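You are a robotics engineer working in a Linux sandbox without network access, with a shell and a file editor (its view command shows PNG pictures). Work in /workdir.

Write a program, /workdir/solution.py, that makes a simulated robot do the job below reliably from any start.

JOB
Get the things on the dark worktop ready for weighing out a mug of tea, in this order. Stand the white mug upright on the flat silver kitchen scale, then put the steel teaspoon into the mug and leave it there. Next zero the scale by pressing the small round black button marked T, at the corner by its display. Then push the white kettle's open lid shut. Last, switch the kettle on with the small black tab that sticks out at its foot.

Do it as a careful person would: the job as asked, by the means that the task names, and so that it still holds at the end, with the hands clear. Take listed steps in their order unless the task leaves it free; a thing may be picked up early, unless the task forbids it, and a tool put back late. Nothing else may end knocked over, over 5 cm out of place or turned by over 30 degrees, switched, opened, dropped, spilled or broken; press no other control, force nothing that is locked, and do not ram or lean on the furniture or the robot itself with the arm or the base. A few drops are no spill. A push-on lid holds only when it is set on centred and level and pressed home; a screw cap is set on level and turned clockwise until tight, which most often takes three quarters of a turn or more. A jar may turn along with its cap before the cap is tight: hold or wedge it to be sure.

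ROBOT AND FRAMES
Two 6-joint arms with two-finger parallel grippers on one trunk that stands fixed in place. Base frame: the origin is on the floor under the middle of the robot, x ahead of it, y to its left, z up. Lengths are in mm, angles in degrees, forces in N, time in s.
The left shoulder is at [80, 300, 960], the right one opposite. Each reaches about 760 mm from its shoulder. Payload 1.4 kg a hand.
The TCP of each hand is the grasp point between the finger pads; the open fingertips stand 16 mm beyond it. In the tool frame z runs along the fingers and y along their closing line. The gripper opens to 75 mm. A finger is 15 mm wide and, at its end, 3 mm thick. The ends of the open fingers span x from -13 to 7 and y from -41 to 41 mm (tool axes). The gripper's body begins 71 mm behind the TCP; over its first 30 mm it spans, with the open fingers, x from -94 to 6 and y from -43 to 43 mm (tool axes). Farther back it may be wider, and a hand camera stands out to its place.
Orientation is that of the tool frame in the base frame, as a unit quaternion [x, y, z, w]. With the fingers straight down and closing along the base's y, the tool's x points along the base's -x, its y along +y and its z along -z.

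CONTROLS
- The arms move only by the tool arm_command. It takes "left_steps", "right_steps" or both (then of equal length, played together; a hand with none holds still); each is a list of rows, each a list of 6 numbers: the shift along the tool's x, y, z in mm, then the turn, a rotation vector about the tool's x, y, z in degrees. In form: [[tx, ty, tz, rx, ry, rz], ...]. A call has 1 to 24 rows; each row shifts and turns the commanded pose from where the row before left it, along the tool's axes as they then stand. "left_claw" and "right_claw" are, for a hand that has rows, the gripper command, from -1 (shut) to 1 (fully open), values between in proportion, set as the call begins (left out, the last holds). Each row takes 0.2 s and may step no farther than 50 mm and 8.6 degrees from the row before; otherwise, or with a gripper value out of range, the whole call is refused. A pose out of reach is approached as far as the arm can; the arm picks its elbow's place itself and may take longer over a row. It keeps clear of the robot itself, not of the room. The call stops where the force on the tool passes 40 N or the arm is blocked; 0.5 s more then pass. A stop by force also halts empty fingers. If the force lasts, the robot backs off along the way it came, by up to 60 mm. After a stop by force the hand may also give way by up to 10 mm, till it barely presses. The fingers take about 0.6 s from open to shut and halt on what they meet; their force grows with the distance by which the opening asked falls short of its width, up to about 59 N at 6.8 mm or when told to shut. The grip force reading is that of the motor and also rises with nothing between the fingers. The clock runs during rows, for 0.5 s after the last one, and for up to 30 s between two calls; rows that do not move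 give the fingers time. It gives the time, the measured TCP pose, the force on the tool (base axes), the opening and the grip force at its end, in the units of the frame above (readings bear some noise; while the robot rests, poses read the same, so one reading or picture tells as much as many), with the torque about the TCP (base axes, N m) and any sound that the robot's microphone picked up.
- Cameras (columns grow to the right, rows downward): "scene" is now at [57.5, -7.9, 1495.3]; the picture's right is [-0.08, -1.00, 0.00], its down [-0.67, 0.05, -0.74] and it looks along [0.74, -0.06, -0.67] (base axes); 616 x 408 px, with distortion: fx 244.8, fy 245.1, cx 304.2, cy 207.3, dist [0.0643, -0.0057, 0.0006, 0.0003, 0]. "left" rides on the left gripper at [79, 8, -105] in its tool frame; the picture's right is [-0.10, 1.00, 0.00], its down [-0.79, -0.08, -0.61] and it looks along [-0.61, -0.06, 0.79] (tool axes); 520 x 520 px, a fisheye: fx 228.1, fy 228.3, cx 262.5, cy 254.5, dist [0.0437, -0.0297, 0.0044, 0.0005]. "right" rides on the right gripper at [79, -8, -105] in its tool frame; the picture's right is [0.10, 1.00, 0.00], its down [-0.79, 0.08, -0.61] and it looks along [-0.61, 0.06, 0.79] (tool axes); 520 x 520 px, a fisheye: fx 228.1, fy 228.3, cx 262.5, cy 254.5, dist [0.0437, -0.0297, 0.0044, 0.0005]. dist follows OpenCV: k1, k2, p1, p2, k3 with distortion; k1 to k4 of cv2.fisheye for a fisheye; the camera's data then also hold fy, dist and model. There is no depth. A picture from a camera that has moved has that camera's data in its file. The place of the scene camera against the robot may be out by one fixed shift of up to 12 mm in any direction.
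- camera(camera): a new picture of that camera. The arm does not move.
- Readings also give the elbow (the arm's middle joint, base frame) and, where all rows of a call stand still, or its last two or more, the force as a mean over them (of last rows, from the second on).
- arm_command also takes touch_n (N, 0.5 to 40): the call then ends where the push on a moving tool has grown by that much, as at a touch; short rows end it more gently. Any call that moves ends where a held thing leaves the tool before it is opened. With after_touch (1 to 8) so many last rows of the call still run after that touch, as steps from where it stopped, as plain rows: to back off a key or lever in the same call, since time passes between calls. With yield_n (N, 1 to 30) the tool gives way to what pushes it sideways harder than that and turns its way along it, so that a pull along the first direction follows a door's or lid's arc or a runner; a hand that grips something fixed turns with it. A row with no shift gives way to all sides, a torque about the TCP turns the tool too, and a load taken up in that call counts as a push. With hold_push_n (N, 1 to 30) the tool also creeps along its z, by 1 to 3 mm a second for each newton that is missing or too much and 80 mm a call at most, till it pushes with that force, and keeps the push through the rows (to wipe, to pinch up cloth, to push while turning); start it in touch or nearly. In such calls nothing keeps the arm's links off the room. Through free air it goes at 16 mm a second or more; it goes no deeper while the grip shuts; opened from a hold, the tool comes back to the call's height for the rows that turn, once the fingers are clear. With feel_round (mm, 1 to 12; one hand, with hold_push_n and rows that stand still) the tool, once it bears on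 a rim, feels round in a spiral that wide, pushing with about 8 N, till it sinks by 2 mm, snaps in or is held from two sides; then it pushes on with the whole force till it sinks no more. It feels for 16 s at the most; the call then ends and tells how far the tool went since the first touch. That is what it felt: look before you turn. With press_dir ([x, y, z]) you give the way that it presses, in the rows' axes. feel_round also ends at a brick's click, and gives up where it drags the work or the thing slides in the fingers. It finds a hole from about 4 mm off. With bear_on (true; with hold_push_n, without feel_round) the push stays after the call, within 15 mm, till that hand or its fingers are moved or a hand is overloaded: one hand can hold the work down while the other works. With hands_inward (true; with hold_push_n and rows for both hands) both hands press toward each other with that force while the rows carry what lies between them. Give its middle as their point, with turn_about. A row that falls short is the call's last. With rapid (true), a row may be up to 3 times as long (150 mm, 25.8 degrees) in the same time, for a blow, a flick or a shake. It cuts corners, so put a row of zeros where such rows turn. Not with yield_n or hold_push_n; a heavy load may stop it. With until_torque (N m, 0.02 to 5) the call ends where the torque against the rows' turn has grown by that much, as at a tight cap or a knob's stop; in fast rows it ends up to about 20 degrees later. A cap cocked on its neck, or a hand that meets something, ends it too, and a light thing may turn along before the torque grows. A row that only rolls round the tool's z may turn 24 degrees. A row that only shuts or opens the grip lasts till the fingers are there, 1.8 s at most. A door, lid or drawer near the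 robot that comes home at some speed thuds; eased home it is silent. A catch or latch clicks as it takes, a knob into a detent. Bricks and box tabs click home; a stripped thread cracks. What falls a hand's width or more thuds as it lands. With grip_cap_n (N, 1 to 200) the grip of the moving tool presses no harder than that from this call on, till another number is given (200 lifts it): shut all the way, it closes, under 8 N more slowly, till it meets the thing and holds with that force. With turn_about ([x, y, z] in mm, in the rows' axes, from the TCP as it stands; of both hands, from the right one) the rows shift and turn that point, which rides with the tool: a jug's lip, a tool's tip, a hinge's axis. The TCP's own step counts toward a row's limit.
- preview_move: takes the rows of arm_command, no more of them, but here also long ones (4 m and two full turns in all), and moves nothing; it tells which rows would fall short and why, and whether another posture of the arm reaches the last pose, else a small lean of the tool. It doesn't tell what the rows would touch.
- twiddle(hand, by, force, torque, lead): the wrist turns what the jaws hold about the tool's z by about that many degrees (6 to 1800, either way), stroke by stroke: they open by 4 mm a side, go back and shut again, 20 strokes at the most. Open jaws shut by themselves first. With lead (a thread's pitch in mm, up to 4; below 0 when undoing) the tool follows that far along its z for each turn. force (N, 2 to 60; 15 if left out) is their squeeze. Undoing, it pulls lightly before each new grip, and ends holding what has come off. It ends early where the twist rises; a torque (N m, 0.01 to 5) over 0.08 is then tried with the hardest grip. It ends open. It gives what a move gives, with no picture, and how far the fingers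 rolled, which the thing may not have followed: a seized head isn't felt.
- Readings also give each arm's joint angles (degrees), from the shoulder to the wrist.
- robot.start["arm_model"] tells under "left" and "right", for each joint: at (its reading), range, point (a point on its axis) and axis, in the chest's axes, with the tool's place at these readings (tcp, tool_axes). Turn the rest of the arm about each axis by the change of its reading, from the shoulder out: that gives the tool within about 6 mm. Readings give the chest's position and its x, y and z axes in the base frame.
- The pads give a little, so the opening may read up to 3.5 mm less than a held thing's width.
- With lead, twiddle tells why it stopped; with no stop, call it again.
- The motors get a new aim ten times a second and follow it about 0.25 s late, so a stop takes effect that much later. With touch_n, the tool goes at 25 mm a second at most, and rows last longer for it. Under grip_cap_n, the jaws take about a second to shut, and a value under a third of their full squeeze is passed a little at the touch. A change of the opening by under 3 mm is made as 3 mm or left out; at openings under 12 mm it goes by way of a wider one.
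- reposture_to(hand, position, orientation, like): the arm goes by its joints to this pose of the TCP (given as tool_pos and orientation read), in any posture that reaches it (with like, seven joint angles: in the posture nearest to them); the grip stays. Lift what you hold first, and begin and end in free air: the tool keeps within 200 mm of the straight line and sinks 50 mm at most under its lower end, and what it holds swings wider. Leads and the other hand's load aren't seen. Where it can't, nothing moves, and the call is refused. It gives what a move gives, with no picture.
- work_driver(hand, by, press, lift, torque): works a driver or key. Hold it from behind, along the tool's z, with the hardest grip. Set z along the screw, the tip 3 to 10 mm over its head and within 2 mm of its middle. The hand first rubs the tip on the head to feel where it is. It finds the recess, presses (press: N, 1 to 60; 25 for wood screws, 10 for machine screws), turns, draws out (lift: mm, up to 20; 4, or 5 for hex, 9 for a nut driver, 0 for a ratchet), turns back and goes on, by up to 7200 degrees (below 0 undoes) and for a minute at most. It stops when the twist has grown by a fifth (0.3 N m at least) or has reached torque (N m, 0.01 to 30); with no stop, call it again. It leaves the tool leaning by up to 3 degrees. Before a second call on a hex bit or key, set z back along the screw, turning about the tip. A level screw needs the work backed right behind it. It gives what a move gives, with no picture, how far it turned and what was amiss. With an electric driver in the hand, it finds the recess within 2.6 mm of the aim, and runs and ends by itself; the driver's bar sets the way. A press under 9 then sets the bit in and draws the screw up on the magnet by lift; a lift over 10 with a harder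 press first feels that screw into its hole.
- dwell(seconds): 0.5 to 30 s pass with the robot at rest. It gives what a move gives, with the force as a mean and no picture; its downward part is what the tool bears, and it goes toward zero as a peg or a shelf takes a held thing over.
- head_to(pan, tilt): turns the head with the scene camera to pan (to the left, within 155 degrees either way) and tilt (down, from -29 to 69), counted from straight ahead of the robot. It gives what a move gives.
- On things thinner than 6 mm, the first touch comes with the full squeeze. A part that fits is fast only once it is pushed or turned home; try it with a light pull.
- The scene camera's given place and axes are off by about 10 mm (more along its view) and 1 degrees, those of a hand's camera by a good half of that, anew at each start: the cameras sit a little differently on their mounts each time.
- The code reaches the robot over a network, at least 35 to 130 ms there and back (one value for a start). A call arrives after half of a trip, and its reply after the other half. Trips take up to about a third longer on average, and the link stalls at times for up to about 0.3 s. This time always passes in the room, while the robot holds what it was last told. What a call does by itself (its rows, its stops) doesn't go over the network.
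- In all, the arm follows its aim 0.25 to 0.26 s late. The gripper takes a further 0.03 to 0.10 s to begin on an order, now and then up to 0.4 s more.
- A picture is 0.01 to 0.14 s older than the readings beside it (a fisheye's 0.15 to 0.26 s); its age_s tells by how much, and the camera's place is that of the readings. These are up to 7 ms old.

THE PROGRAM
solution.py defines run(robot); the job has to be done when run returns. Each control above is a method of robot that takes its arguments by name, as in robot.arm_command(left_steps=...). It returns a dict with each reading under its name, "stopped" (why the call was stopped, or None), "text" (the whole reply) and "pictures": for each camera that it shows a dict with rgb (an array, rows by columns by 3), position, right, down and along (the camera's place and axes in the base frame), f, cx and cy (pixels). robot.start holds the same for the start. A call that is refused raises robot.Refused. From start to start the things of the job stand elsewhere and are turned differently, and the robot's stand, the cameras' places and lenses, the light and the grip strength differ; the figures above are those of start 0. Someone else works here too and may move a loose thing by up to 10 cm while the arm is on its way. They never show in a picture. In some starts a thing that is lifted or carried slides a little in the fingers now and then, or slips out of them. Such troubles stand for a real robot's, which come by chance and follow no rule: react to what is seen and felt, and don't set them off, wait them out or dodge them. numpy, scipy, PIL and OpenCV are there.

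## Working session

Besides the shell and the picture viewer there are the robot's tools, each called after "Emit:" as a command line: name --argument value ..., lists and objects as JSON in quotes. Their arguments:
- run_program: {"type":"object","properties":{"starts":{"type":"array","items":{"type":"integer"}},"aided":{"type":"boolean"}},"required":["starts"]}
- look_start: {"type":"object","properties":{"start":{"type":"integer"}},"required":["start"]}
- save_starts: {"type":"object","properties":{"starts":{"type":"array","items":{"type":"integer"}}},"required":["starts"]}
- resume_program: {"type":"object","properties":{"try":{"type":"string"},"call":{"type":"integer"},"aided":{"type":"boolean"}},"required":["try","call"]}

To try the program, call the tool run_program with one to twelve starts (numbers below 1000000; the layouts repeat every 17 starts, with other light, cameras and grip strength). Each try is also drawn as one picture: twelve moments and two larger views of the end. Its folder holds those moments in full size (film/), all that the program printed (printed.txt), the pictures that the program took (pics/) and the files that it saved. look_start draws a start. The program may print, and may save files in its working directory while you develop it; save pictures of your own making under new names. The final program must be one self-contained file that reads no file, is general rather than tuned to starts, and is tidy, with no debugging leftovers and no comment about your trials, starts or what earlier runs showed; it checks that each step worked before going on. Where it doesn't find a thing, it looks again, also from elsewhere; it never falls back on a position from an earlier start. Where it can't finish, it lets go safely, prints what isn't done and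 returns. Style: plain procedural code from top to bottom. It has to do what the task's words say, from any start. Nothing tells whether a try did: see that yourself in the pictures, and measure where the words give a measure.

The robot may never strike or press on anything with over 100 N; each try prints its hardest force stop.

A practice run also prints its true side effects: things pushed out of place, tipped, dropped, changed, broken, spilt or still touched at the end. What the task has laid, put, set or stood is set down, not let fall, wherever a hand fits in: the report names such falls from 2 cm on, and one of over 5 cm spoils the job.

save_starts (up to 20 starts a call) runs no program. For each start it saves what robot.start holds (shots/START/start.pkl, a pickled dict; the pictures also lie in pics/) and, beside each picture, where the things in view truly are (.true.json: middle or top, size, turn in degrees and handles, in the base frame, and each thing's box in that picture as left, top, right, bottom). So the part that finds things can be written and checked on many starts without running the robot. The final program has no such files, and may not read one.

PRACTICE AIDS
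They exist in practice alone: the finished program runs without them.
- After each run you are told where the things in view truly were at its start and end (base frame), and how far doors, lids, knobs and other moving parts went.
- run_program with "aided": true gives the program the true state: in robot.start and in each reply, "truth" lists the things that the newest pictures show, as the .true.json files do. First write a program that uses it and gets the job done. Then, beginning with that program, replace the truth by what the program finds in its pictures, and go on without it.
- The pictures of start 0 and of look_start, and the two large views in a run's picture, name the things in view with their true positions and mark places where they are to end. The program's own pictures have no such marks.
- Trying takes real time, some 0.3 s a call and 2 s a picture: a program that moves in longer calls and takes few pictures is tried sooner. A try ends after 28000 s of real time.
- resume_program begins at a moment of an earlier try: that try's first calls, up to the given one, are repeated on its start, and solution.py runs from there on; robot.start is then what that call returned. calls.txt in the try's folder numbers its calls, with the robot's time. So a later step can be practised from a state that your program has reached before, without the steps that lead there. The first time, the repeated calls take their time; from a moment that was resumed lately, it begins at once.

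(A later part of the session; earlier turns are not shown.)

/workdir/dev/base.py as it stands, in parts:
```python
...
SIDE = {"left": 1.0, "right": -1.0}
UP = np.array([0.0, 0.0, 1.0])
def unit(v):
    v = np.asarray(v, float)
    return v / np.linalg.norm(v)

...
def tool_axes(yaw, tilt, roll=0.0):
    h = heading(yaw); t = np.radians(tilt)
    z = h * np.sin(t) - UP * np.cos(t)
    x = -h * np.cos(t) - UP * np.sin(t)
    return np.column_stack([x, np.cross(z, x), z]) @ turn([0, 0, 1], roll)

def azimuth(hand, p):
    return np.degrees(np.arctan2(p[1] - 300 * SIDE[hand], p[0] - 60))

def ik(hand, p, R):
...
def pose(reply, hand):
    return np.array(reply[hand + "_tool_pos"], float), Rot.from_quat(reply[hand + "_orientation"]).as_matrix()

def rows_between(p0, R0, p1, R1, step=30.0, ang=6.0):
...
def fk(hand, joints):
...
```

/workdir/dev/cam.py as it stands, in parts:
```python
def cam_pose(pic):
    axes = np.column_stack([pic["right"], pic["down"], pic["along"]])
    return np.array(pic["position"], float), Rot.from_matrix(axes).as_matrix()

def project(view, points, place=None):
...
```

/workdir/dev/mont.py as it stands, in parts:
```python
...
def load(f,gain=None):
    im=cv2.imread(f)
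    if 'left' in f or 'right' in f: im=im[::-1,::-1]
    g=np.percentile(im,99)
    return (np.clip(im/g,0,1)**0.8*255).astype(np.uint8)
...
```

Emit:
run_program --starts '[18,21,25,29,33]' --aided true

```text
start 18: the program ran to its end; ended at 61 s after 49 calls; force stops 1, the hardest at 40 N; side effects: none; picture: runs/004_start18/film.png
truly, at the start (base frame, mm): mug middle [525.0, -400.0, 957.0], turned 43.0 degrees; kitchen scale pan top [637.0, 92.0, 928.0], turned 180.0 degrees; teaspoon middle [562.0, -214.0, 917.0], turned -52.0 degrees; kitchen scale tare button middle [582.0, 196.0, 929.0], slid to -0.0 (shut 0.0, open 2.0); kettle lid middle [763.0, -255.0, 1182.0], turned to 82.0 degrees (shut 0.0, open 82.0); kettle switch middle [665.0, -257.0, 948.0], turned to 0.0 degrees (shut 0.0, open 14.0); kitchen scale middle [637.0, 110.0, 919.0], turned 180.0 degrees
truly, at the end (base frame, mm): mug middle [525.0, -400.0, 957.0], turned 43.0 degrees; kitchen scale pan top [638.0, 92.0, 928.0], turned 180.0 degrees; teaspoon middle [562.0, -214.0, 917.0], turned -52.0 degrees; tea mug top [512.0, -412.0, 917.0], turned 43.0 degrees; kitchen scale tare button middle [583.0, 196.0, 929.0], slid to -0.0 (shut 0.0, open 2.0); kettle lid middle [763.0, -255.0, 1182.0], turned to 82.0 degrees (shut 0.0, open 82.0); kettle switch middle [665.0, -257.0, 948.0], turned to 0.0 degrees (shut 0.0, open 14.0)
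truly, parts that move: kitchen scale tare button slides from 0 (shut) to 2 (open) mm: -0 at the start, -0 to -0 on the way, -0 at the end; kettle lid turns from 0 (shut) to 82 (open) degrees: 82 at the start, 82 to 82 on the way, 82 at the end; kettle switch turns from 0 (shut) to 14 (open) degrees: 0 at the start, 0 to 0 on the way, 0 at the end; top sink counter drawer slides from 0 (shut) to 475 (open) mm: 0 at the start, 0 to 0 on the way, 0 at the end; dial turns from 0 (shut) to 355 (open) degrees: 0 at the start, 0 to 0 on the way, 0 at the end; second sink counter drawer slides from 0 (shut) to 475 (open) mm: 0 at the start, 0 to 0 on the way, 0 at the end

start 21: the program ran to its end; ended at 55 s after 45 calls; force stops 0; side effects: none; picture: runs/004_start21/film.png
truly, at the start (base frame, mm): mug middle [554.0, -186.0, 957.0], turned -5.0 degrees; kitchen scale pan top [637.0, 192.0, 928.0], turned 180.0 degrees; teaspoon middle [640.0, -45.0, 917.0], turned 90.0 degrees; kitchen scale tare button middle [582.0, 296.0, 929.0], slid to -0.0 (shut 0.0, open 2.0); kettle lid middle [763.0, -155.0, 1182.0], turned to 82.0 degrees (shut 0.0, open 82.0); kettle switch middle [665.0, -157.0, 948.0], turned to 0.0 degrees (shut 0.0, open 14.0); kitchen scale middle [637.0, 210.0, 919.0], turned 180.0 degrees; kitchen timer middle [750.0, -330.0, 927.0], turned -90.0 degrees; dial middle [750.0, -330.0, 958.0], turned to 0.0 degrees (shut 0.0, open 355.0); top sink counter drawer middle [719.0, -89.0, 787.0], slid to 0.0 (shut 0.0, open 475.0); kettle base middle [762.0, -102.0, 921.0], turned -90.0 degrees; kettle middle [762.0, -133.0, 1024.0], turned -90.0 degrees
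truly, at the end (base frame, mm): mug middle [554.0, -186.0, 957.0], turned -5.0 degrees; kitchen scale pan top [637.0, 192.0, 928.0], turned 180.0 degrees; teaspoon middle [640.0, -45.0, 917.0], turned 90.0 degrees; tea mug top [536.0, -184.0, 917.0], turned -5.0 degrees; kitchen scale tare button middle [582.0, 296.0, 929.0], slid to -0.0 (shut 0.0, open 2.0); kettle lid middle [763.0, -155.0, 1182.0], turned to 82.0 degrees (shut 0.0, open 82.0); kettle switch middle [665.0, -157.0, 948.0], turned to 0.0 degrees (shut 0.0, open 14.0)
truly, parts that move: kitchen scale tare button slides from 0 (shut) to 2 (open) mm: -0 at the start, -0 to -0 on the way, -0 at the end; kettle lid turns from 0 (shut) to 82 (open) degrees: 82 at the start, 82 to 82 on the way, 82 at the end; kettle switch turns from 0 (shut) to 14 (open) degrees: 0 at the start, 0 to 0 on the way, 0 at the end; dial turns from 0 (shut) to 355 (open) degrees: 0 at the start, 0 to 0 on the way, 0 at the end; top sink counter drawer slides from 0 (shut) to 475 (open) mm: 0 at the start, 0 to 0 on the way, 0 at the end; second sink counter drawer slides from 0 (shut) to 475 (open) mm: 0 at the start, 0 to 0 on the way, 0 at the end

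start 25: the program ran to its end; ended at 65 s after 49 calls; force stops 0; side effects: none; picture: runs/004_start25/film.png
truly, at the start (base frame, mm): mug middle [496.0, -447.0, 957.0], turned 62.0 degrees; kitchen scale pan top [587.0, 42.0, 928.0], turned 180.0 degrees; teaspoon middle [490.0, -211.0, 917.0], turned -48.0 degrees; tea mug top [488.0, -463.0, 917.0], turned 62.0 degrees; kitchen scale tare button middle [532.0, 146.0, 929.0], slid to -0.0 (shut 0.0, open 2.0); kettle lid middle [713.0, -305.0, 1182.0], turned to 82.0 degrees (shut 0.0, open 82.0); kettle switch middle [615.0, -307.0, 948.0], turned to 0.0 degrees (shut 0.0, open 14.0); kitchen scale middle [587.0, 60.0, 919.0], turned 180.0 degrees
truly, at the end (base frame, mm): mug middle [496.0, -447.0, 957.0], turned 62.0 degrees; kitchen scale pan top [587.0, 42.0, 928.0], turned 180.0 degrees; teaspoon middle [490.0, -211.0, 917.0], turned -48.0 degrees; tea mug top [488.0, -463.0, 917.0], turned 62.0 degrees; kitchen scale tare button middle [532.0, 146.0, 929.0], slid to -0.0 (shut 0.0, open 2.0); kettle lid middle [713.0, -305.0, 1182.0], turned to 82.0 degrees (shut 0.0, open 82.0); kettle switch middle [615.0, -307.0, 948.0], turned to 0.0 degrees (shut 0.0, open 14.0); dial middle [700.0, -480.0, 958.0], turned to 0.0 degrees (shut 0.0, open 355.0); kitchen timer middle [700.0, -480.0, 927.0], turned -90.0 degrees
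truly, parts that move: kitchen scale tare button slides from 0 (shut) to 2 (open) mm: -0 at the start, -0 to -0 on the way, -0 at the end; kettle lid turns from 0 (shut) to 82 (open) degrees: 82 at the start, 82 to 82 on the way, 82 at the end; kettle switch turns from 0 (shut) to 14 (open) degrees: 0 at the start, 0 to 0 on the way, 0 at the end; dial turns from 0 (shut) to 355 (open) degrees: 0 at the start, 0 to 0 on the way, 0 at the end; top sink counter drawer slides from 0 (shut) to 475 (open) mm: 0 at the start, 0 to 0 on the way, 0 at the end; second sink counter drawer slides from 0 (shut) to 475 (open) mm: 0 at the start, 0 to 0 on the way, 0 at the end

start 29: the program ran to its end; ended at 60 s after 49 calls; force stops 0; side effects: none; picture: runs/004_start29/film.png
truly, at the start (base frame, mm): mug middle [553.0, -219.0, 957.0], turned 89.0 degrees; kitchen scale pan top [637.0, 192.0, 928.0], turned 180.0 degrees; teaspoon middle [507.0, 35.0, 917.0], turned -79.0 degrees; kitchen scale tare button middle [582.0, 296.0, 929.0], slid to -0.0 (shut 0.0, open 2.0); kettle lid middle [763.0, -155.0, 1182.0], turned to 82.0 degrees (shut 0.0, open 82.0); kettle switch middle [665.0, -157.0, 948.0], turned to 0.0 degrees (shut 0.0, open 14.0); kitchen scale middle [637.0, 210.0, 919.0], turned 180.0 degrees; kitchen timer middle [750.0, -330.0, 927.0], turned -90.0 degrees; dial middle [750.0, -330.0, 958.0], turned to 0.0 degrees (shut 0.0, open 355.0); top sink counter drawer middle [719.0, -89.0, 787.0], slid to 0.0 (shut 0.0, open 475.0); kettle base middle [762.0, -102.0, 921.0], turned -90.0 degrees; kettle middle [762.0, -133.0, 1024.0], turned -90.0 degrees
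truly, at the end (base frame, mm): mug middle [553.0, -219.0, 957.0], turned 89.0 degrees; kitchen scale pan top [637.0, 192.0, 928.0], turned 180.0 degrees; teaspoon middle [528.0, -16.0, 917.0], turned -78.0 degrees; tea mug top [553.0, -237.0, 917.0], turned 89.0 degrees; kitchen scale tare button middle [582.0, 296.0, 929.0], slid to -0.0 (shut 0.0, open 2.0); kettle lid middle [763.0, -155.0, 1182.0], turned to 82.0 degrees (shut 0.0, open 82.0); kettle switch middle [665.0, -157.0, 948.0], turned to 0.0 degrees (shut 0.0, open 14.0)
truly, parts that move: kitchen scale tare button slides from 0 (shut) to 2 (open) mm: -0 at the start, -0 to -0 on the way, -0 at the end; kettle lid turns from 0 (shut) to 82 (open) degrees: 82 at the start, 82 to 82 on the way, 82 at the end; kettle switch turns from 0 (shut) to 14 (open) degrees: 0 at the start, 0 to 0 on the way, 0 at the end; dial turns from 0 (shut) to 355 (open) degrees: 0 at the start, 0 to 0 on the way, 0 at the end; top sink counter drawer slides from 0 (shut) to 475 (open) mm: 0 at the start, 0 to 0 on the way, 0 at the end; second sink counter drawer slides from 0 (shut) to 475 (open) mm: 0 at the start, 0 to 0 on the way, 0 at the end

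start 33: the program ran to its end; ended at 66 s after 49 calls; force stops 0; side effects: none; picture: runs/004_start33/film.png
truly, at the start (base frame, mm): mug middle [548.0, -516.0, 957.0], turned 5.0 degrees; kitchen scale pan top [587.0, 42.0, 928.0], turned 180.0 degrees; teaspoon middle [558.0, -89.0, 917.0], turned 173.0 degrees; tea mug top [530.0, -518.0, 917.0], turned 5.0 degrees; kitchen scale tare button middle [532.0, 146.0, 929.0], slid to -0.0 (shut 0.0, open 2.0); kettle lid middle [713.0, -305.0, 1182.0], turned to 82.0 degrees (shut 0.0, open 82.0); kettle switch middle [615.0, -307.0, 948.0], turned to 0.0 degrees (shut 0.0, open 14.0); kitchen scale middle [587.0, 60.0, 919.0], turned 180.0 degrees
truly, at the end (base frame, mm): mug middle [548.0, -516.0, 957.0], turned 5.0 degrees; kitchen scale pan top [587.0, 42.0, 928.0], turned 180.0 degrees; teaspoon middle [558.0, -89.0, 917.0], turned 173.0 degrees; tea mug top [530.0, -518.0, 917.0], turned 5.0 degrees; kitchen scale tare button middle [532.0, 146.0, 929.0], slid to -0.0 (shut 0.0, open 2.0); kettle lid middle [713.0, -305.0, 1182.0], turned to 82.0 degrees (shut 0.0, open 82.0); kettle switch middle [615.0, -307.0, 948.0], turned to 0.0 degrees (shut 0.0, open 14.0); dial middle [700.0, -480.0, 958.0], turned to 0.0 degrees (shut 0.0, open 355.0); kitchen timer middle [700.0, -480.0, 927.0], turned -90.0 degrees
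truly, parts that move: kitchen scale tare button slides from 0 (shut) to 2 (open) mm: -0 at the start, -0 to -0 on the way, -0 at the end; kettle lid turns from 0 (shut) to 82 (open) degrees: 82 at the start, 82 to 82 on the way, 82 at the end; kettle switch turns from 0 (shut) to 14 (open) degrees: 0 at the start, 0 to 0 on the way, 0 at the end; dial turns from 0 (shut) to 355 (open) degrees: 0 at the start, 0 to 0 on the way, 0 at the end; top sink counter drawer slides from 0 (shut) to 475 (open) mm: 0 at the start, 0 to 0 on the way, 0 at the end; second sink counter drawer slides from 0 (shut) to 475 (open) mm: 0 at the start, 0 to 0 on the way, 0 at the end
```

```bash
cd /workdir; cat runs/004_start18/printed.txt | cut -c1-200; cat > dev/map.py <<'E'
from scipy.optimize import least_squares
from scipy.spatial.distance import cdist

TIP = np.array([7.0, 0.0, 16.0])

def compose(a, b):
    return a[0] + a[1] @ b[0], a[1] @ b[1]

def inverse(a):
    return -a[1].T @ a[0], a[1].T

def nudge(a, q):
    return a[0] + q[:3], Rot.from_rotvec(np.radians(q[3:])).as_matrix() @ a[1]

def gap(a, b):
    return np.r_[b[0] - a[0], np.degrees(Rot.from_matrix(b[1] @ a[1].T).as_rotvec())]

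def blur(image, sigma):
    return cv2.GaussianBlur(image, (0, 0), sigma)

def new_view(pic, hand=None, tool=None):
    view = dict(pic, hand=hand, place=cam_pose(pic))
    view["rgb"] = pic["rgb"].astype(np.float32)
    view["grey"] = view["rgb"].mean(2)
    h, w = view["grey"].shape
    view["free"] = np.ones((h, w), np.uint8)
    if hand:
        view["tool"], view["joints"] = tool, ik(hand, *tool)[0]
        view["mount"] = compose(inverse(tool), view["place"])
        v, u = np.mgrid[:h, :w]
        view["free"][np.hypot(u - w / 2, v - h / 2) > 0.485 * w] = 0
        for sign in (1, -1):
            wedge = np.array([[12, 30, 24], [12, 48, 22], [12, 76, -62], [12, 76, -90], [12, 55, -140], [12, 0, -140],
                              [12, 0, -50], [-40, 26, -50]]) * [1, sign, 1]
            cv2.fillPoly(view["free"], [np.int32(project(view, wedge, view["mount"]))], 0)
    return view

def fingertip_pixels(views):
    """The two open fingertips: the dark wedges that stay put while the background changes."""
    bright = blur(np.max([v["grey"] for v in views], 0), 0.7)
    found = []
    for sign in (1, -1):
        u, v = np.int32(project(views[0], TIP + [0, 39 * sign, 0], views[0]["mount"]))
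        patch = cv2.resize(bright[v - 30:v + 50, u - 30:u + 30], None, fx=4, fy=4, interpolation=cv2.INTER_CUBIC)
        finger = np.percentile(patch[240:], 15)
        level = finger + 0.5 * (np.percentile(patch[:120], 30) - finger)
        for _ in range(3):
            labels = cv2.connectedComponents((patch < level).astype(np.uint8))[1]
            own = labels == np.bincount(labels[-1][labels[-1] > 0]).argmax()
            rows, cols = np.nonzero(own)
            r, c = rows.min(), cols[rows <= rows.min() + 5].mean()
            level = (finger + np.median(patch[max(r - 12, 0):max(r - 5, 1), max(int(c) - 8, 0):int(c) + 8])) / 2
        found.append([u - 30 + (c - 1.5) / 4, v - 30 + (r - 2) / 4])
    return np.array(found)

def camera_mount(views):
    seen = fingertip_pixels(views)
    t, R = views[0]["mount"]
    tips = TIP + np.array([[0, 39, 0], [0, -39, 0]])
    shift = least_squares(lambda s: np.r_[(project(views[0], tips, (t + s, R)) - seen).ravel(), s / 10], np.zeros(3)).x
    return t + shift, R

def grid(lo, hi, step, z):
    x, y = np.meshgrid(np.arange(lo[0], hi[0], step), np.arange(lo[1], hi[1], step), indexing="ij")
    return np.dstack([x, y, np.full_like(x, z, dtype=float)])

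def sample(view, image, points):
    px = project(view, points).astype(np.float32)
    return cv2.remap(image, px, None, cv2.INTER_LINEAR), cv2.remap(view["free"], px, None, cv2.INTER_NEAREST) > 0

def find_features(view, top):
    t = view["place"][0]
    step = 1.5 if view["hand"] else 2.0
    pts = grid((330, t[1] - 450), (880, t[1] + 450), step, top) if view["hand"] else grid((330, -700), (900, 500), step, top)
    img, ok = sample(view, np.log(view["grey"] + 5), pts)
    ok &= np.linalg.norm(pts - t, axis=2) < 3.3 * (t[2] - top)
    img = np.clip(128 + 130 * (img - blur(img, 25 / step)), 0, 255).astype(np.uint8)
    sift = cv2.SIFT_create(2500, contrastThreshold=0.02)
    keys = {k.pt: k for k in sift.detect(img, cv2.erode(ok.astype(np.uint8), np.ones((9, 9))))}
    keys = [cv2.KeyPoint(*k.pt, k.size, 0, k.response, k.octave) for k in keys.values() if 3 < k.size * step < 25]
    keys, desc = sift.compute(img, keys)
    xy = pts[0, 0, :2] + step * (np.array([k.pt for k in keys]).reshape(-1, 2)[:, ::-1] - 0.25)
    c = (np.column_stack([xy, np.full(len(xy), top)]) - t) @ view["place"][1]
    view["rays"], view["desc"] = c / np.linalg.norm(c, axis=1, keepdims=True), desc

def on_plane(place, dirs, z):
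    d = dirs @ place[1].T
    return place[0] + d * ((z - place[0][2]) / np.minimum(d[:, 2:], -0.02))

def match(a, b, top):
    if min(len(a["rays"]), len(b["rays"])) < 20:
        return None
    pa, pb = (on_plane(v["place"], v["rays"], top)[:, :2] for v in (a, b))
    near = (cdist(pa, pb) < 150).astype(np.uint8)
    pairs = cv2.BFMatcher().knnMatch(a["desc"], b["desc"], 2, mask=near, compactResult=True)
    ij = np.array([(m[0].queryIdx, m[0].trainIdx) for m in pairs if len(m) == 2 and m[0].distance < 0.8 * m[1].distance])
    if len(ij) < 20:
        return None
    H, good = cv2.findHomography(pa[ij[:, 0]], pb[ij[:, 1]], cv2.RANSAC, 2.5)
    if H is None or good.sum() < 16:
        return None
    ij = ij[good.ravel() > 0]
    ij = ij[::1 + len(ij) // 200]
    return a["rays"][ij[:, 0]], b["rays"][ij[:, 1]]

def mismatch(pa, pb, da, db, top):
    """How far, in pixels or so, two rays miss meeting on the worktop."""
    a, b = on_plane(pa, da, top), on_plane(pb, db, top)
    ra, rb = (np.linalg.norm(p - c[0], axis=1, keepdims=True) for p, c in ((a, pa), (b, pb)))
    miss = a - b
    far = np.where(ra > rb, (a - pa[0]) / ra, (b - pb[0]) / rb)
    return ((miss - far * (miss * far).sum(1, keepdims=True)) * 400 / np.hypot(ra, rb)).ravel()

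def adjust(views, top, mounts):
    links = []
    for i, a in enumerate(views):
        find_features(a, top)
        links += [(i, j, m) for j in range(i) for m in [match(a, views[j], top)] if m]
    def errors(x):
        places = [nudge(v["place"], q) for v, q in zip(views, x[13:].reshape(-1, 6))]
        bias = dict(zip(SIDE, x[1:13].reshape(2, 6)))
        out = [mismatch(places[i], places[j], *m, top + x[0]) for i, j, m in links]
        out = [e / (1 + e * e) ** 0.25 for e in out] + [x[1:13] / [1, 1.5, 1.5, 4, 3, 3, 1, 1.5, 1.5, 4, 3, 3]]
        for v, place in zip(views, places):
            if v["hand"]:
                tool = compose(place, inverse(mounts[v["hand"]]))
                out.append(gap(fk(v["hand"], v["joints"] + bias[v["hand"]]), tool) / [2, 2, 2, .5, .5, .5])
            else:
                out.append(gap(cam_pose(v), place) / [10, 10, 10, 1, 1, 1])
        return np.concatenate(out)
    x = least_squares(errors, np.zeros(13 + 6 * len(views)), max_nfev=15, ftol=1e-4).x
    for v, q in zip(views, x[13:].reshape(-1, 6)):
        v["place"] = nudge(v["place"], q)
    return top + x[0], dict(zip(SIDE, x[1:13].reshape(2, 6))), links

def locate(view, keys, top):
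    find_features(view, top)
    keys = sorted(keys, key=lambda k: np.linalg.norm(k["place"][0] - view["place"][0]))[:4]
    links = [(k, m) for k in keys for m in [match(view, k, top)] if m]
    count = sum(len(m[0]) for k, m in links)
    if count < 40:
        return 0
    def errors(q):
        place = nudge(view["place"], q)
        return np.concatenate([mismatch(place, k["place"], *m, top) for k, m in links] + [q / [10, 10, 10, 3, 3, 3]])
    view["place"] = nudge(view["place"], least_squares(errors, np.zeros(6), loss="soft_l1").x)
    return count
E
cat > dev/t4.py <<'E'
for f in ('base','cam','map'): exec(open(f'dev/{f}.py').read())
import sys,time
np.set_printoptions(precision=1,suppress=True,linewidth=200)
for run in sys.argv[1:]:
    D=pickle.load(open(f'runs/{run}/survey.pkl','rb'))
    V=[dict(new_view(s['pic'],None if s['cam']=='scene' else s['cam'],None if s['cam']=='scene' else pose(s['reply'],s['cam'])),tag=s['tag']) for s in D['shots']]
    K=[v for v in V if v['tag']=='survey']
    t0=time.time()
    M={h:camera_mount([v for v in K if v['hand']==h]) for h in SIDE}
    M2={h:camera_mount([v for v in V if v['hand']==h]) for h in SIDE}
    print(run,'mount',[M[h][0]-[79,8*SIDE[h],-105] for h in SIDE],[M2[h][0]-[79,8*SIDE[h],-105] for h in SIDE])
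    top,bias,L=adjust(K,900.,M2)
    top,bias,L=adjust(K,top,M2)
    print(' top %.1f'%top,bias,len(L),'%.1fs'%(time.time()-t0), gap(cam_pose(K[0]),K[0]['place']))
    for v in V[1:]:
        h=v['hand']; model=fk(h,v['joints']+bias[h]); n=-1
        if v['tag']!='survey':
            v['place']=compose(model,M2[h]); n=locate(v,K,top)
        tool=compose(v['place'],inverse(M2[h]))
        if len(sys.argv)<4: print('  ',h,v['tag'],n,gap(model,tool),gap(v['tool'],tool),v['joints'])
    pickle.dump((V,top,D['truth'],M2),open(f'runs/{run}/ba.pkl','wb'))
E
python3 dev/t4.py 004_start18 004_start25;python3 dev/t4.py 004_start21 004_start29 004_start33
```

```text
Traceback (most recent call last):
  File "/workdir/dev/t4.py", line 6, in <module>
    V=[dict(new_view(s['pic'],None if s['cam']=='scene' else s['cam'],None if s['cam']=='scene' else pose(s['reply'],s['cam'])),tag=s['tag']) for s in D['shots']]
                                                                                                     ~~~~^^^^^^^^^^^^^^^^^^^^^
  File "<string>", line 46, in pose
KeyError: 'left_tool_pos'
Traceback (most recent call last):
  File "/workdir/dev/t4.py", line 6, in <module>
    V=[dict(new_view(s['pic'],None if s['cam']=='scene' else s['cam'],None if s['cam']=='scene' else pose(s['reply'],s['cam'])),tag=s['tag']) for s in D['shots']]
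                                                                                                     ~~~~^^^^^^^^^^^^^^^^^^^^^
  File "<string>", line 46, in pose
KeyError: 'left_tool_pos'
```

```bash
cd /workdir; cat > dev/mount0.py <<'E'
MOUNT0={}
for h in SIDE:
    ms=[]
    for s in range(17):
        d=pickle.load(open(f'shots/{s}/start.pkl','rb'))
        ms.append(compose(inverse(pose(d,h)),cam_pose(d['pictures'][h])))
    MOUNT0[h]=(np.mean([m[0] for m in ms],0),Rot.from_matrix([m[1] for m in ms]).mean().as_matrix())
    MSTD=np.std([m[0] for m in ms],0)
E
sed -i "s/for f in ('base','cam','map')/for f in ('base','cam','map','mount0')/; s/pose(s\['reply'\],s\['cam'\])/compose(cam_pose(s['pic']),inverse(MOUNT0[s['cam']]))/" dev/t4.py;  sed -i "s/^for run in/print(MOUNT0['left'][0],MOUNT0['right'][0],MSTD)\nfor run in/" dev/t4.py
python3 dev/t4.py 004_start18 004_start25;python3 dev/t4.py 004_start21 004_start29 004_start33
```

```text
[  79.2    7.8 -104.8] [  79.1   -7.8 -104.4] [0.8 0.7 0.3]
004_start18 mount [array([ 3.5,  4. , -0.4]), array([-6.1, -4.5, -1.2])] [array([ 3.5,  4. , -0.4]), array([-6. , -4.5, -1.1])]
 top 907.0 {'left': array([1.5, 1. , 0.4, 5.5, 1.1, 0.2]), 'right': array([ 1.1, -0.3,  0.4,  0.4,  0.4, -2.9])} 20 6.1s [-7.1 -1.6 12.5  0.3 -1.2  1.2]
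   left survey -1 [ 0.3 -2.3  0.7 -0.3  0.   0. ] [-22.4   9.4 -14.    0.1   7.    1.8] [ 4.6 19.  58.9 73.2 -0.2  0.1]
   left survey -1 [ 0.7 -0.2  0.5 -0.  -0.  -0. ] [-16.3  19.2 -14.1   2.8   6.3   1.8] [-16.3  24.2  51.6  75.9   0.   -0.4]
   left survey -1 [ 0.6  2.6 -1.2  0.3 -0.2  0. ] [ -8.2  27.1 -20.    4.9   5.1   1.9] [-33.5  33.8  40.4  70.    0.1  -0.1]
   left scale 539 [-0.8 -1.8 -0.6  0.   0.1 -0.3] [-16.5  19.6 -22.    2.7   6.6   1.7] [-15.2  35.3  46.4  57.8   0.1   0.6]
   left scale 519 [ 0.5 -3.1  0.9 -0.1  0.1 -0.3] [-19.2  17.7 -17.7   2.2   6.7   1.5] [-11.3  40.2  51.   55.7   0.   -0. ]
   left scale 186 [ 0.5  0.1 -1.1 -0.3  0.1 -0.1] [-18.6  22.5 -18.4   2.5   6.5   1.6] [-15.5  42.   49.6  60.7   2.   55.6]
   left scale 567 [-9.  -0.7 -6.9  0.1  0.4 -0.3] [-27.6  21.3 -25.    2.7   6.8   1.6] [-14.   49.1  32.9  65.9   1.6   3.1]
   left scale 561 [ 5.9 -0.6 26.2 -0.9 -4.5  0. ] [-10.3  20.3   6.1   1.6   2.    2. ] [-15.   33.2  46.6  62.2   0.5  -0.2]
   right survey -1 [ 0.  -0.9  0.2  0.2 -0.3 -0. ] [-0.9  7.2 -0.5 -0.6  0.5  3.9] [-17.7  24.8  50.9  75.8   0.2  -0.2]
   right survey -1 [-0.2  0.3  0.3 -0.1 -0.1  0. ] [-4.3  7.  -0.5 -1.1  0.3  3.9] [ 5.8 20.6 57.5 74.4  0.   0.3]
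   right survey -1 [-1.2  0.5 -1.1 -0.4 -0.   0. ] [-7.7  6.1 -1.9 -1.7 -0.1  3.9] [27.1 29.2 45.  73.1 -0.   0.4]
   right spoon 591 [-0.5  2.2 -0.7 -0.1  0.   0.3] [-4.3 11.1 -1.6 -1.6  0.5  4. ] [ 4.6 34.9 46.9 60.  -0.4 -0.2]
   right spoon 710 [-0.5 -0.1 -1.8 -0.2  0.1  0.1] [-5.1  8.5 -2.7 -1.7  0.4  3.8] [ 9.6 34.9 49.1 57.6 -0.3  0.1]
   right spoon 722 [-0.6  0.4 -2.  -0.2  0.1  0.1] [-6.   8.5 -3.  -1.8  0.2  3.7] [15.2 34.5 47.9 58.2  0.3  0.1]
   right spoonlow 681 [-0.1  2.3 -1.1 -0.1 -0.   0.4] [-4.9 10.5 -1.6 -1.2  0.4  4.3] [10.3 39.4 52.  60.3  0.   0.1]
   right spoon 618 [-1.   2.5 -1.4 -0.2  0.   0.4] [-5.6 10.8 -2.4 -1.6  0.4  4.1] [ 9.8 32.5 52.1 58.1 -0.   0.1]
   right mug 508 [ 0.3  1.6 -0.8  0.1 -0.1  0.2] [-1.5 10.3 -2.1 -1.3  0.7  3.9] [-10.   20.   66.   53.9  -0.1   0.2]
   right switch 554 [-0.6 -0.1 -1.  -0.   0.1  0.1] [-4.4  9.  -2.3 -1.9  0.5  3.5] [ 4.7 29.5 53.9 49.8 -0.2  0.3]
   right lid 0 [-0. -0.  0.  0.  0.  0.] [-3.1 10.  -2.3 -2.7  0.3  2.4] [ 4.5 19.9 68.1 17.9  0.   0.2]
   right back 747 [-1.1  1.6  0.1  0.1 -0.1  0.3] [-4.5  8.3 -1.6 -1.5  0.4  3.9] [ 0.3  3.  79.6 56.3  0.   0.1]
004_start25 mount [array([-1.1, -1.2,  3.5]), array([ 5.4,  1.4, -6.6])] [array([-1.1, -1.2,  3.6]), array([ 5.8,  1.4, -6.7])]
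 top 908.8 {'left': array([ 0.5,  0.5, -0.4,  1.4, -0.3, -2. ]), 'right': array([-0. , -0.3,  0.3, -0.3,  0.1,  1.9])} 21 5.3s [-3.2 -5.  -0.1  0.  -0.7  1.2]
   left survey -1 [ 0.6 -0.6  1.  -0.4 -0.1  0.1] [-3.2  0.3 -1.8 -1.7  1.2  2.2] [ 4.5 19.9 57.5 73.6 -0.1  0.5]
   left survey -1 [ 0.3  0.2  0.4  0.1 -0.1  0.1] [-2.9  2.6 -2.5 -0.7  1.7  2.2] [-16.6  25.3  49.7  76.9  -0.3  -0.5]
   left survey -1 [-0.2  0.7 -1.   0.4  0.  -0.1] [-2.2  4.3 -4.9 -0.   2.   1.9] [-33.2  33.   41.5  69.7  -0.   -0.1]
   left scale 555 [-0.7 -1.8  0.2  0.2  0.  -0.2] [-3.5  1.5 -3.6 -0.5  1.8  1.8] [-21.7  36.8  39.8  70.   -0.3   0.5]
   left scale 593 [ 0.4 -2.1  0.9  0.1  0.1 -0.2] [-2.9  1.2 -2.1 -0.5  1.8  2. ] [-18.4  40.6  47.6  66.5  -0.2   0. ]
   left scale 534 [ 0.4 -0.7 -0.6  0.2 -0.4  0.2] [-3.7  3.8 -4.5 -0.3  1.3  2.4] [-22.5  36.4  57.4  62.8   1.9  55.3]
   left scale 535 [-0.3  2.2 -0.2 -0.6  0.2 -0.3] [-0.6  6.2 -3.  -1.1  2.   1.9] [-19.8  26.5  64.2  64.1  -2.7 -94. ]
   left scale 570 [ 0.5  0.7 -0.8  0.2  0.1  0.1] [-2.2  3.8 -4.3 -0.5  1.9  2.1] [-22.9  29.8  51.9  65.3   0.5  -0.7]
   right survey -1 [-0.3 -0.2 -0.2  0.2 -0.2 -0.1] [ 0.3  1.2  1.   1.1 -0.9 -1.8] [-17.9  24.5  51.4  75.5  -0.3  -0.1]
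   right survey -1 [ 0.1  0.1 -0.  -0.  -0.1  0. ] [ 0.1  1.6  1.1  1.  -0.3 -1.7] [ 5.6 20.8 57.3 74.4 -0.1  0.2]
   right survey -1 [-0.5  0.1 -0.2 -0.2 -0.  -0. ] [-1.   1.4  1.1  1.   0.1 -1.6] [27.5 27.3 48.7 71.6 -0.5  0.4]
   right spoon 662 [-0.1  1.1 -0.3 -0.  -0.   0.1] [ 0.   2.6  0.9  1.  -0.3 -1.6] [ 5.7 30.7 48.3 74.  -0.6  0.3]
   right spoon 637 [ 0.4  0.  -0.3 -0.2 -0.1 -0. ] [ 0.4  1.5  1.   0.8 -0.3 -1.8] [11.7 34.6 42.1 80.2 -0.2  0.3]
   right spoon 599 [ 0.3  0.3 -0.6 -0.2 -0.  -0. ] [ 0.1  1.8  0.7  0.8 -0.1 -1.7] [18.1 30.5 51.  72.7 -0.1  0.1]
   right spoonlow 578 [ 0.5  1.8 -0.1 -0.2 -0.1  0.2] [ 0.5  3.3  1.   0.5 -0.3 -1.6] [12.  32.8 60.  70.6 -0.1  0.1]
   right spoon 631 [ 0.2  2.1 -0.5 -0.1  0.   0.2] [ 0.2  3.6  0.7  0.8 -0.2 -1.6] [11.7 32.9 45.8 79.5 -0.1 -0. ]
   right mug 463 [-0.3  1.5 -0.2  0.1 -0.   0.1] [ 0.1  2.9  1.   1.3 -0.8 -1.4] [-16.4  15.6  72.3  52.8  -0.3   0.1]
   right switch 656 [-0.7 -0.6 -0.1  0.  -0.  -0.1] [-0.5  0.8  1.5  1.3 -0.4 -1.7] [-1.  30.8 45.8 67.9 -0.1  0.1]
   right lid 0 [-0.  0.  0. -0. -0. -0.] [-0.7  1.4  1.7  1.9 -0.4 -0.5] [-0.5  7.5 83.1 15.6 -0.1 -0. ]
   right back 683 [-0.5 -0.3  0.2  0.1 -0.  -0. ] [-0.5  1.2  1.2  1.4 -0.4 -1.5] [ 0.4  2.5 81.3 55.8 -0.4  0.3]
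[  79.2    7.8 -104.8] [  79.1   -7.8 -104.4] [0.8 0.7 0.3]
004_start21 mount [array([-2.8,  3.9,  6.2]), array([ 3.4, -2.4, -7.5])] [array([-2.8,  3.9,  6.2]), array([ 3.5, -2.3, -7.8])]
 top 911.6 {'left': array([-0.7, -0.6, -0. , -1.1,  1.1, -3.7]), 'right': array([-0.5,  0. , -0.5,  0.2,  1.4, -3.1])} 18 5.5s [22.9  7.   4.9 -0.2 -0.4 -0.8]
004_start29 mount [array([ 2.2, -0.1,  3.2]), array([ 2.8,  3.5, -8.1])] [array([ 2.8, -0.1,  2.7]), array([ 3.1,  3.6, -8.4])]
 top 907.7 {'left': array([-0.8, -0.3,  0.2, -1.8,  1.7, -1.9]), 'right': array([-0.6,  0.2, -0.5, -0.2,  0.2, -0.9])} 19 4.1s [12.3 10.5  4.6  0.6  1.  -0.6]
004_start33 mount [array([ 5.4, -2.1,  3.6]), array([11., 10., -8.])] [array([ 5.5, -2. ,  3.4]), array([10.9, 10. , -7.8])]
 top 913.1 {'left': array([-2.2, -1.1,  0.2, -5.1, -0.3, -0.8]), 'right': array([-3. ,  0.6, -1. ,  3.6,  1.9,  2.3])} 20 5.7s [-5.8  0.2 10.8 -0.8  0.4 -3. ]
```

```bash
cd /workdir; sed -n 14,24p runs/004_start18/calls.txt; cat > dev/t5.py <<'E'
for f in ('base','cam','map'): exec(open(f'dev/{f}.py').read())
np.set_printoptions(precision=2,suppress=True,linewidth=200)
V,top,T,M=pickle.load(open('runs/004_start18/ba.pkl','rb'))
K=[v for v in V if v['tag']=='survey']
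g=grid((420,-100),(750,400),1.,top); ims=[]
for i in (4,6,7,8):
    v=V[i]; print(v['tool'][0],v['age_s'],[ (np.std(mismatch(v['place'],k['place'],*m,top)).round(2),len(m[0])) for k in K for m in [match(v,k,top)] if m])
    o,ok=sample(v,v['rgb']/np.percentile(v['rgb'],98),g); ims.append((np.clip(o,0,1)**.8*255).astype(np.uint8)[::-1,::-1,::-1])
cv2.imwrite('v/a.png',np.vstack([np.hstack(ims[:2]),np.hstack(ims[2:])]))
E
python3 dev/t5.py
```

```text
14 19.2 s camera
15 20.8 s arm_command
16 20.9 s camera
17 24.1 s arm_command
18 24.1 s camera
19 26.9 s arm_command
20 28.3 s arm_command
21 28.6 s camera
22 30.1 s arm_command
23 30.2 s camera
24 34.0 s arm_command
[ 570.58  162.63 1058.78] 0.198 [(np.float64(0.22), 129), (np.float64(0.38), 147), (np.float64(0.38), 127), (np.float64(0.33), 151), (np.float64(0.29), 40), (np.float64(0.35), 157), (np.float64(0.34), 109)]
[584.33 198.79 986.53] 0.182 [(np.float64(0.21), 87), (np.float64(0.45), 52), (np.float64(0.43), 53), (np.float64(0.37), 81)]
[589.32 175.07 998.97] 0.191 [(np.float64(0.23), 151), (np.float64(0.4), 162), (np.float64(0.46), 108), (np.float64(0.41), 169), (np.float64(0.32), 19), (np.float64(0.41), 88), (np.float64(0.35), 134)]
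[ 551.24  169.93 1066.56] 0.193 [(np.float64(0.22), 145), (np.float64(0.32), 130), (np.float64(0.37), 198), (np.float64(0.37), 127), (np.float64(0.29), 57), (np.float64(0.35), 151), (np.float64(0.33), 193)]
```

View /workdir/v/a.png

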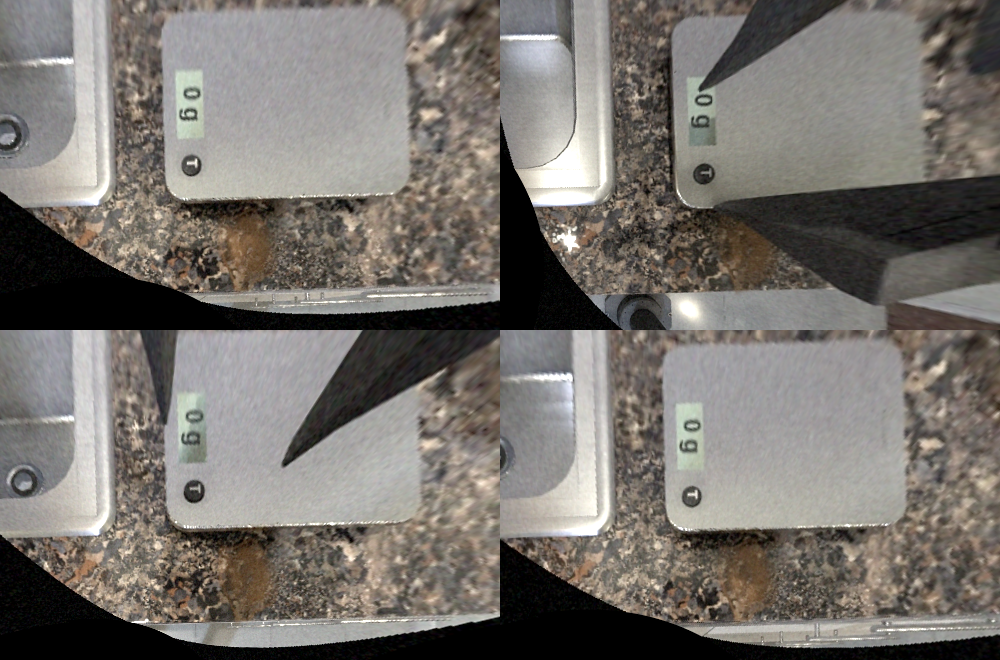

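```bash
cd /workdir; cat > dev/e4.py <<'E'
def run(robot):
    shots = []; S = {"r": robot.start}
    def snap(tag):
        r = robot.camera(camera="left")
        shots.append(dict(cam="left", tag=tag, pic=r["pictures"]["left"]))
    def go(p, tilt, step):
        p = np.array(p, float)
        S["r"] = robot.arm_command(left_steps=rows_between(*pose(S["r"], "left"), p, tool_axes(azimuth("left", p), tilt), step))
    snap("a")
    for i in range(3):
        S["r"] = robot.dwell(seconds=0.5); snap("dwell")
    for step in (30, 12):
        for p, t in (([450, 200, 1080], 35), ([560, 170, 1060], 42), ([560, 170, 1010], 42), ([560, 170, 1060], 42)):
            go(p, t, step); snap("moved")
            S["r"] = robot.dwell(seconds=0.5); snap("dwell")
    pickle.dump(shots, open("series.pkl", "wb"))
E
cat dev/base.py dev/e4.py > solution.py
```

```text
(no output)
```

Emit:
resume_program --try "004_start18" --call 22

```text
start 18: the program ran to its end; ended at 57 s after 39 calls; force stops 1, the hardest at 40 N; side effects: none; picture: runs/005_start18/film.png
truly, at the start (base frame, mm): mug middle [525.0, -400.0, 957.0], turned 43.0 degrees; kitchen scale pan top [637.0, 92.0, 928.0], turned 180.0 degrees; teaspoon middle [562.0, -214.0, 917.0], turned -52.0 degrees; kitchen scale tare button middle [582.0, 196.0, 929.0], slid to -0.0 (shut 0.0, open 2.0); kettle lid middle [763.0, -255.0, 1182.0], turned to 82.0 degrees (shut 0.0, open 82.0); kettle switch middle [665.0, -257.0, 948.0], turned to 0.0 degrees (shut 0.0, open 14.0); kitchen scale middle [637.0, 110.0, 919.0], turned 180.0 degrees
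truly, at the end (base frame, mm): mug middle [525.0, -400.0, 957.0], turned 43.0 degrees; kitchen scale pan top [638.0, 92.0, 928.0], turned 180.0 degrees; teaspoon middle [562.0, -214.0, 917.0], turned -52.0 degrees; tea mug top [512.0, -412.0, 917.0], turned 43.0 degrees; kitchen scale tare button middle [583.0, 196.0, 929.0], slid to -0.0 (shut 0.0, open 2.0); kettle lid middle [763.0, -255.0, 1182.0], turned to 82.0 degrees (shut 0.0, open 82.0); kettle switch middle [665.0, -257.0, 948.0], turned to 0.0 degrees (shut 0.0, open 14.0); kitchen scale middle [638.0, 110.0, 919.0], turned 180.0 degrees; scouring pad middle [857.0, -10.0, 914.0], its own corners [[784.0, 43.0, 914.0], [836.0, -98.0, 914.0], [930.0, -63.0, 914.0], [878.0, 78.0, 914.0]], 100% lying open; kettle base middle [762.0, -202.0, 921.0], turned -90.0 degrees
truly, parts that move: kitchen scale tare button slides from 0 (shut) to 2 (open) mm: -0 at the start, -0 to -0 on the way, -0 at the end; kettle lid turns from 0 (shut) to 82 (open) degrees: 82 at the start, 82 to 82 on the way, 82 at the end; kettle switch turns from 0 (shut) to 14 (open) degrees: 0 at the start, 0 to 0 on the way, 0 at the end; top sink counter drawer slides from 0 (shut) to 475 (open) mm: 0 at the start, 0 to 0 on the way, 0 at the end
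```

```bash
cd /workdir; cat > dev/t6.py <<'E'
for f in ('base','cam','map','mount0'): exec(open(f'dev/{f}.py').read())
np.set_printoptions(precision=1,suppress=True,linewidth=200)
V,top,T,M=pickle.load(open('runs/004_start18/ba.pkl','rb'))
K=[v for v in V if v['tag']=='survey']; bias=np.array([1.5, 1. , 0.4, 5.5, 1.1, 0.2])
for s in pickle.load(open('runs/005_start18/series.pkl','rb')):
    v=new_view(s['pic'],'left',compose(cam_pose(s['pic']),inverse(MOUNT0['left'])))
    model=fk('left',v['joints']+bias); v['place']=compose(model,M['left']); n=locate(v,K,top)
    print(s['tag'],n,v['tool'][0],gap(model,compose(v['place'],inverse(M['left']))))
E
python3 dev/t6.py
```

```text
a 640 [ 551.3  169.9 1066.8] [ 5.8 -0.5 25.9 -1.  -4.4 -0. ]
dwell 597 [ 551.1  169.9 1064.8] [-0.6  0.6 -1.4  0.1  0.2  0.1]
dwell 583 [ 551.1  169.8 1064.8] [-0.5  0.7 -1.5  0.1  0.2  0. ]
dwell 606 [ 551.   169.8 1064.9] [-0.4  0.8 -1.6  0.   0.2 -0. ]
moved 579 [ 449.7  197.  1085.6] [ 4.5 -3.5  9.8 -0.4 -1.6 -0.3]
dwell 716 [ 448.9  197.4 1084. ] [ 0.9 -2.8 -0.2 -0.1  0.  -0.3]
moved 564 [ 559.6  169.6 1065.2] [-2.1 -1.4 -3.1  0.2  0.7 -0.2]
dwell 538 [ 559.7  169.7 1065.3] [ 0.5 -2.1  0.5  0.   0.1 -0.2]
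moved 479 [ 560.3  169.8 1002.1] [ 1.3 -2.5 -2.7  0.1  0.8 -0.2]
dwell 433 [ 560.3  169.9 1001.9] [ 2.2 -2.7 -0.2  0.   0.3 -0.2]
moved 566 [ 558.8  170.6 1071.6] [ 0.5 -1.7  0.3  0.   0.1 -0.2]
dwell 538 [ 558.5  170.6 1071. ] [ 0.4 -1.5  0.5  0.   0.1 -0.2]
moved 590 [ 452.8  198.4 1074.5] [ 1.  -2.7 -0.2 -0.  -0.1 -0.2]
dwell 644 [ 452.7  198.4 1074.6] [ 1.1 -2.3 -0.2 -0.1  0.  -0.2]
moved 515 [ 555.9  171.7 1064.9] [-1.4 -1.4 -0.8  0.2  0.5 -0.2]
dwell 549 [ 555.9  171.8 1065.2] [ 0.2 -1.8  0.4  0.   0.1 -0.2]
moved 454 [ 561.4  169.2 1001.3] [ 2.2 -1.1 -0.3  0.   0.4 -0.1]
dwell 481 [ 561.5  169.8 1001.1] [ 2.5 -1.7 -0.1  0.   0.2 -0.1]
moved 632 [ 557.9  170.  1069.7] [ 0.5 -0.5  0.3  0.   0.1 -0.1]
dwell 535 [ 557.9  170.6 1069.6] [ 0.5 -1.1  0.4  0.   0.1 -0.1]
```

```bash
cd /workdir; cat > dev/t7.py <<'E'
for f in ('base','cam','map'): exec(open(f'dev/{f}.py').read())
def rect(v,target,size,n=500):
    t=v['place'][0]; a=unit(np.array(target)-t); r=unit(np.cross(a,UP)); d=np.cross(a,r)
    s=np.linspace(-size/2,size/2,n); U,W=np.meshgrid(s,s)
    P=np.array(target)+U[...,None]*r+W[...,None]*d
    o=cv2.remap(v['rgb']/np.percentile(v['rgb'],98),project(v,P).astype(np.float32),None,cv2.INTER_CUBIC)
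    return (np.clip(o,0,1)**.7*255).astype(np.uint8)[...,::-1]
if __name__=='__main__':
  rows=[]
  for run in ('004_start25','004_start18','004_start33'):
    V,top,T,M=pickle.load(open(f'runs/{run}/ba.pkl','rb'))
    g=lambda tag:[v for v in V if v['tag']==tag]
    k=np.array(T['kettle switch']['centre'])
    rows.append(np.hstack([rect(g('mug')[0],T['mug']['centre'],170,400),rect(g('switch')[0],k+[30,30,40],260,400),rect(g('lid')[0],T['kettle lid']['pivot'],260,400),rect((g('spoonlow')+g('spoon'))[0],T['teaspoon']['centre'],150,400)]))
  cv2.imwrite('v/a.png',np.vstack(rows))
E
python3 dev/t7.py
```

```text
(no output)
```

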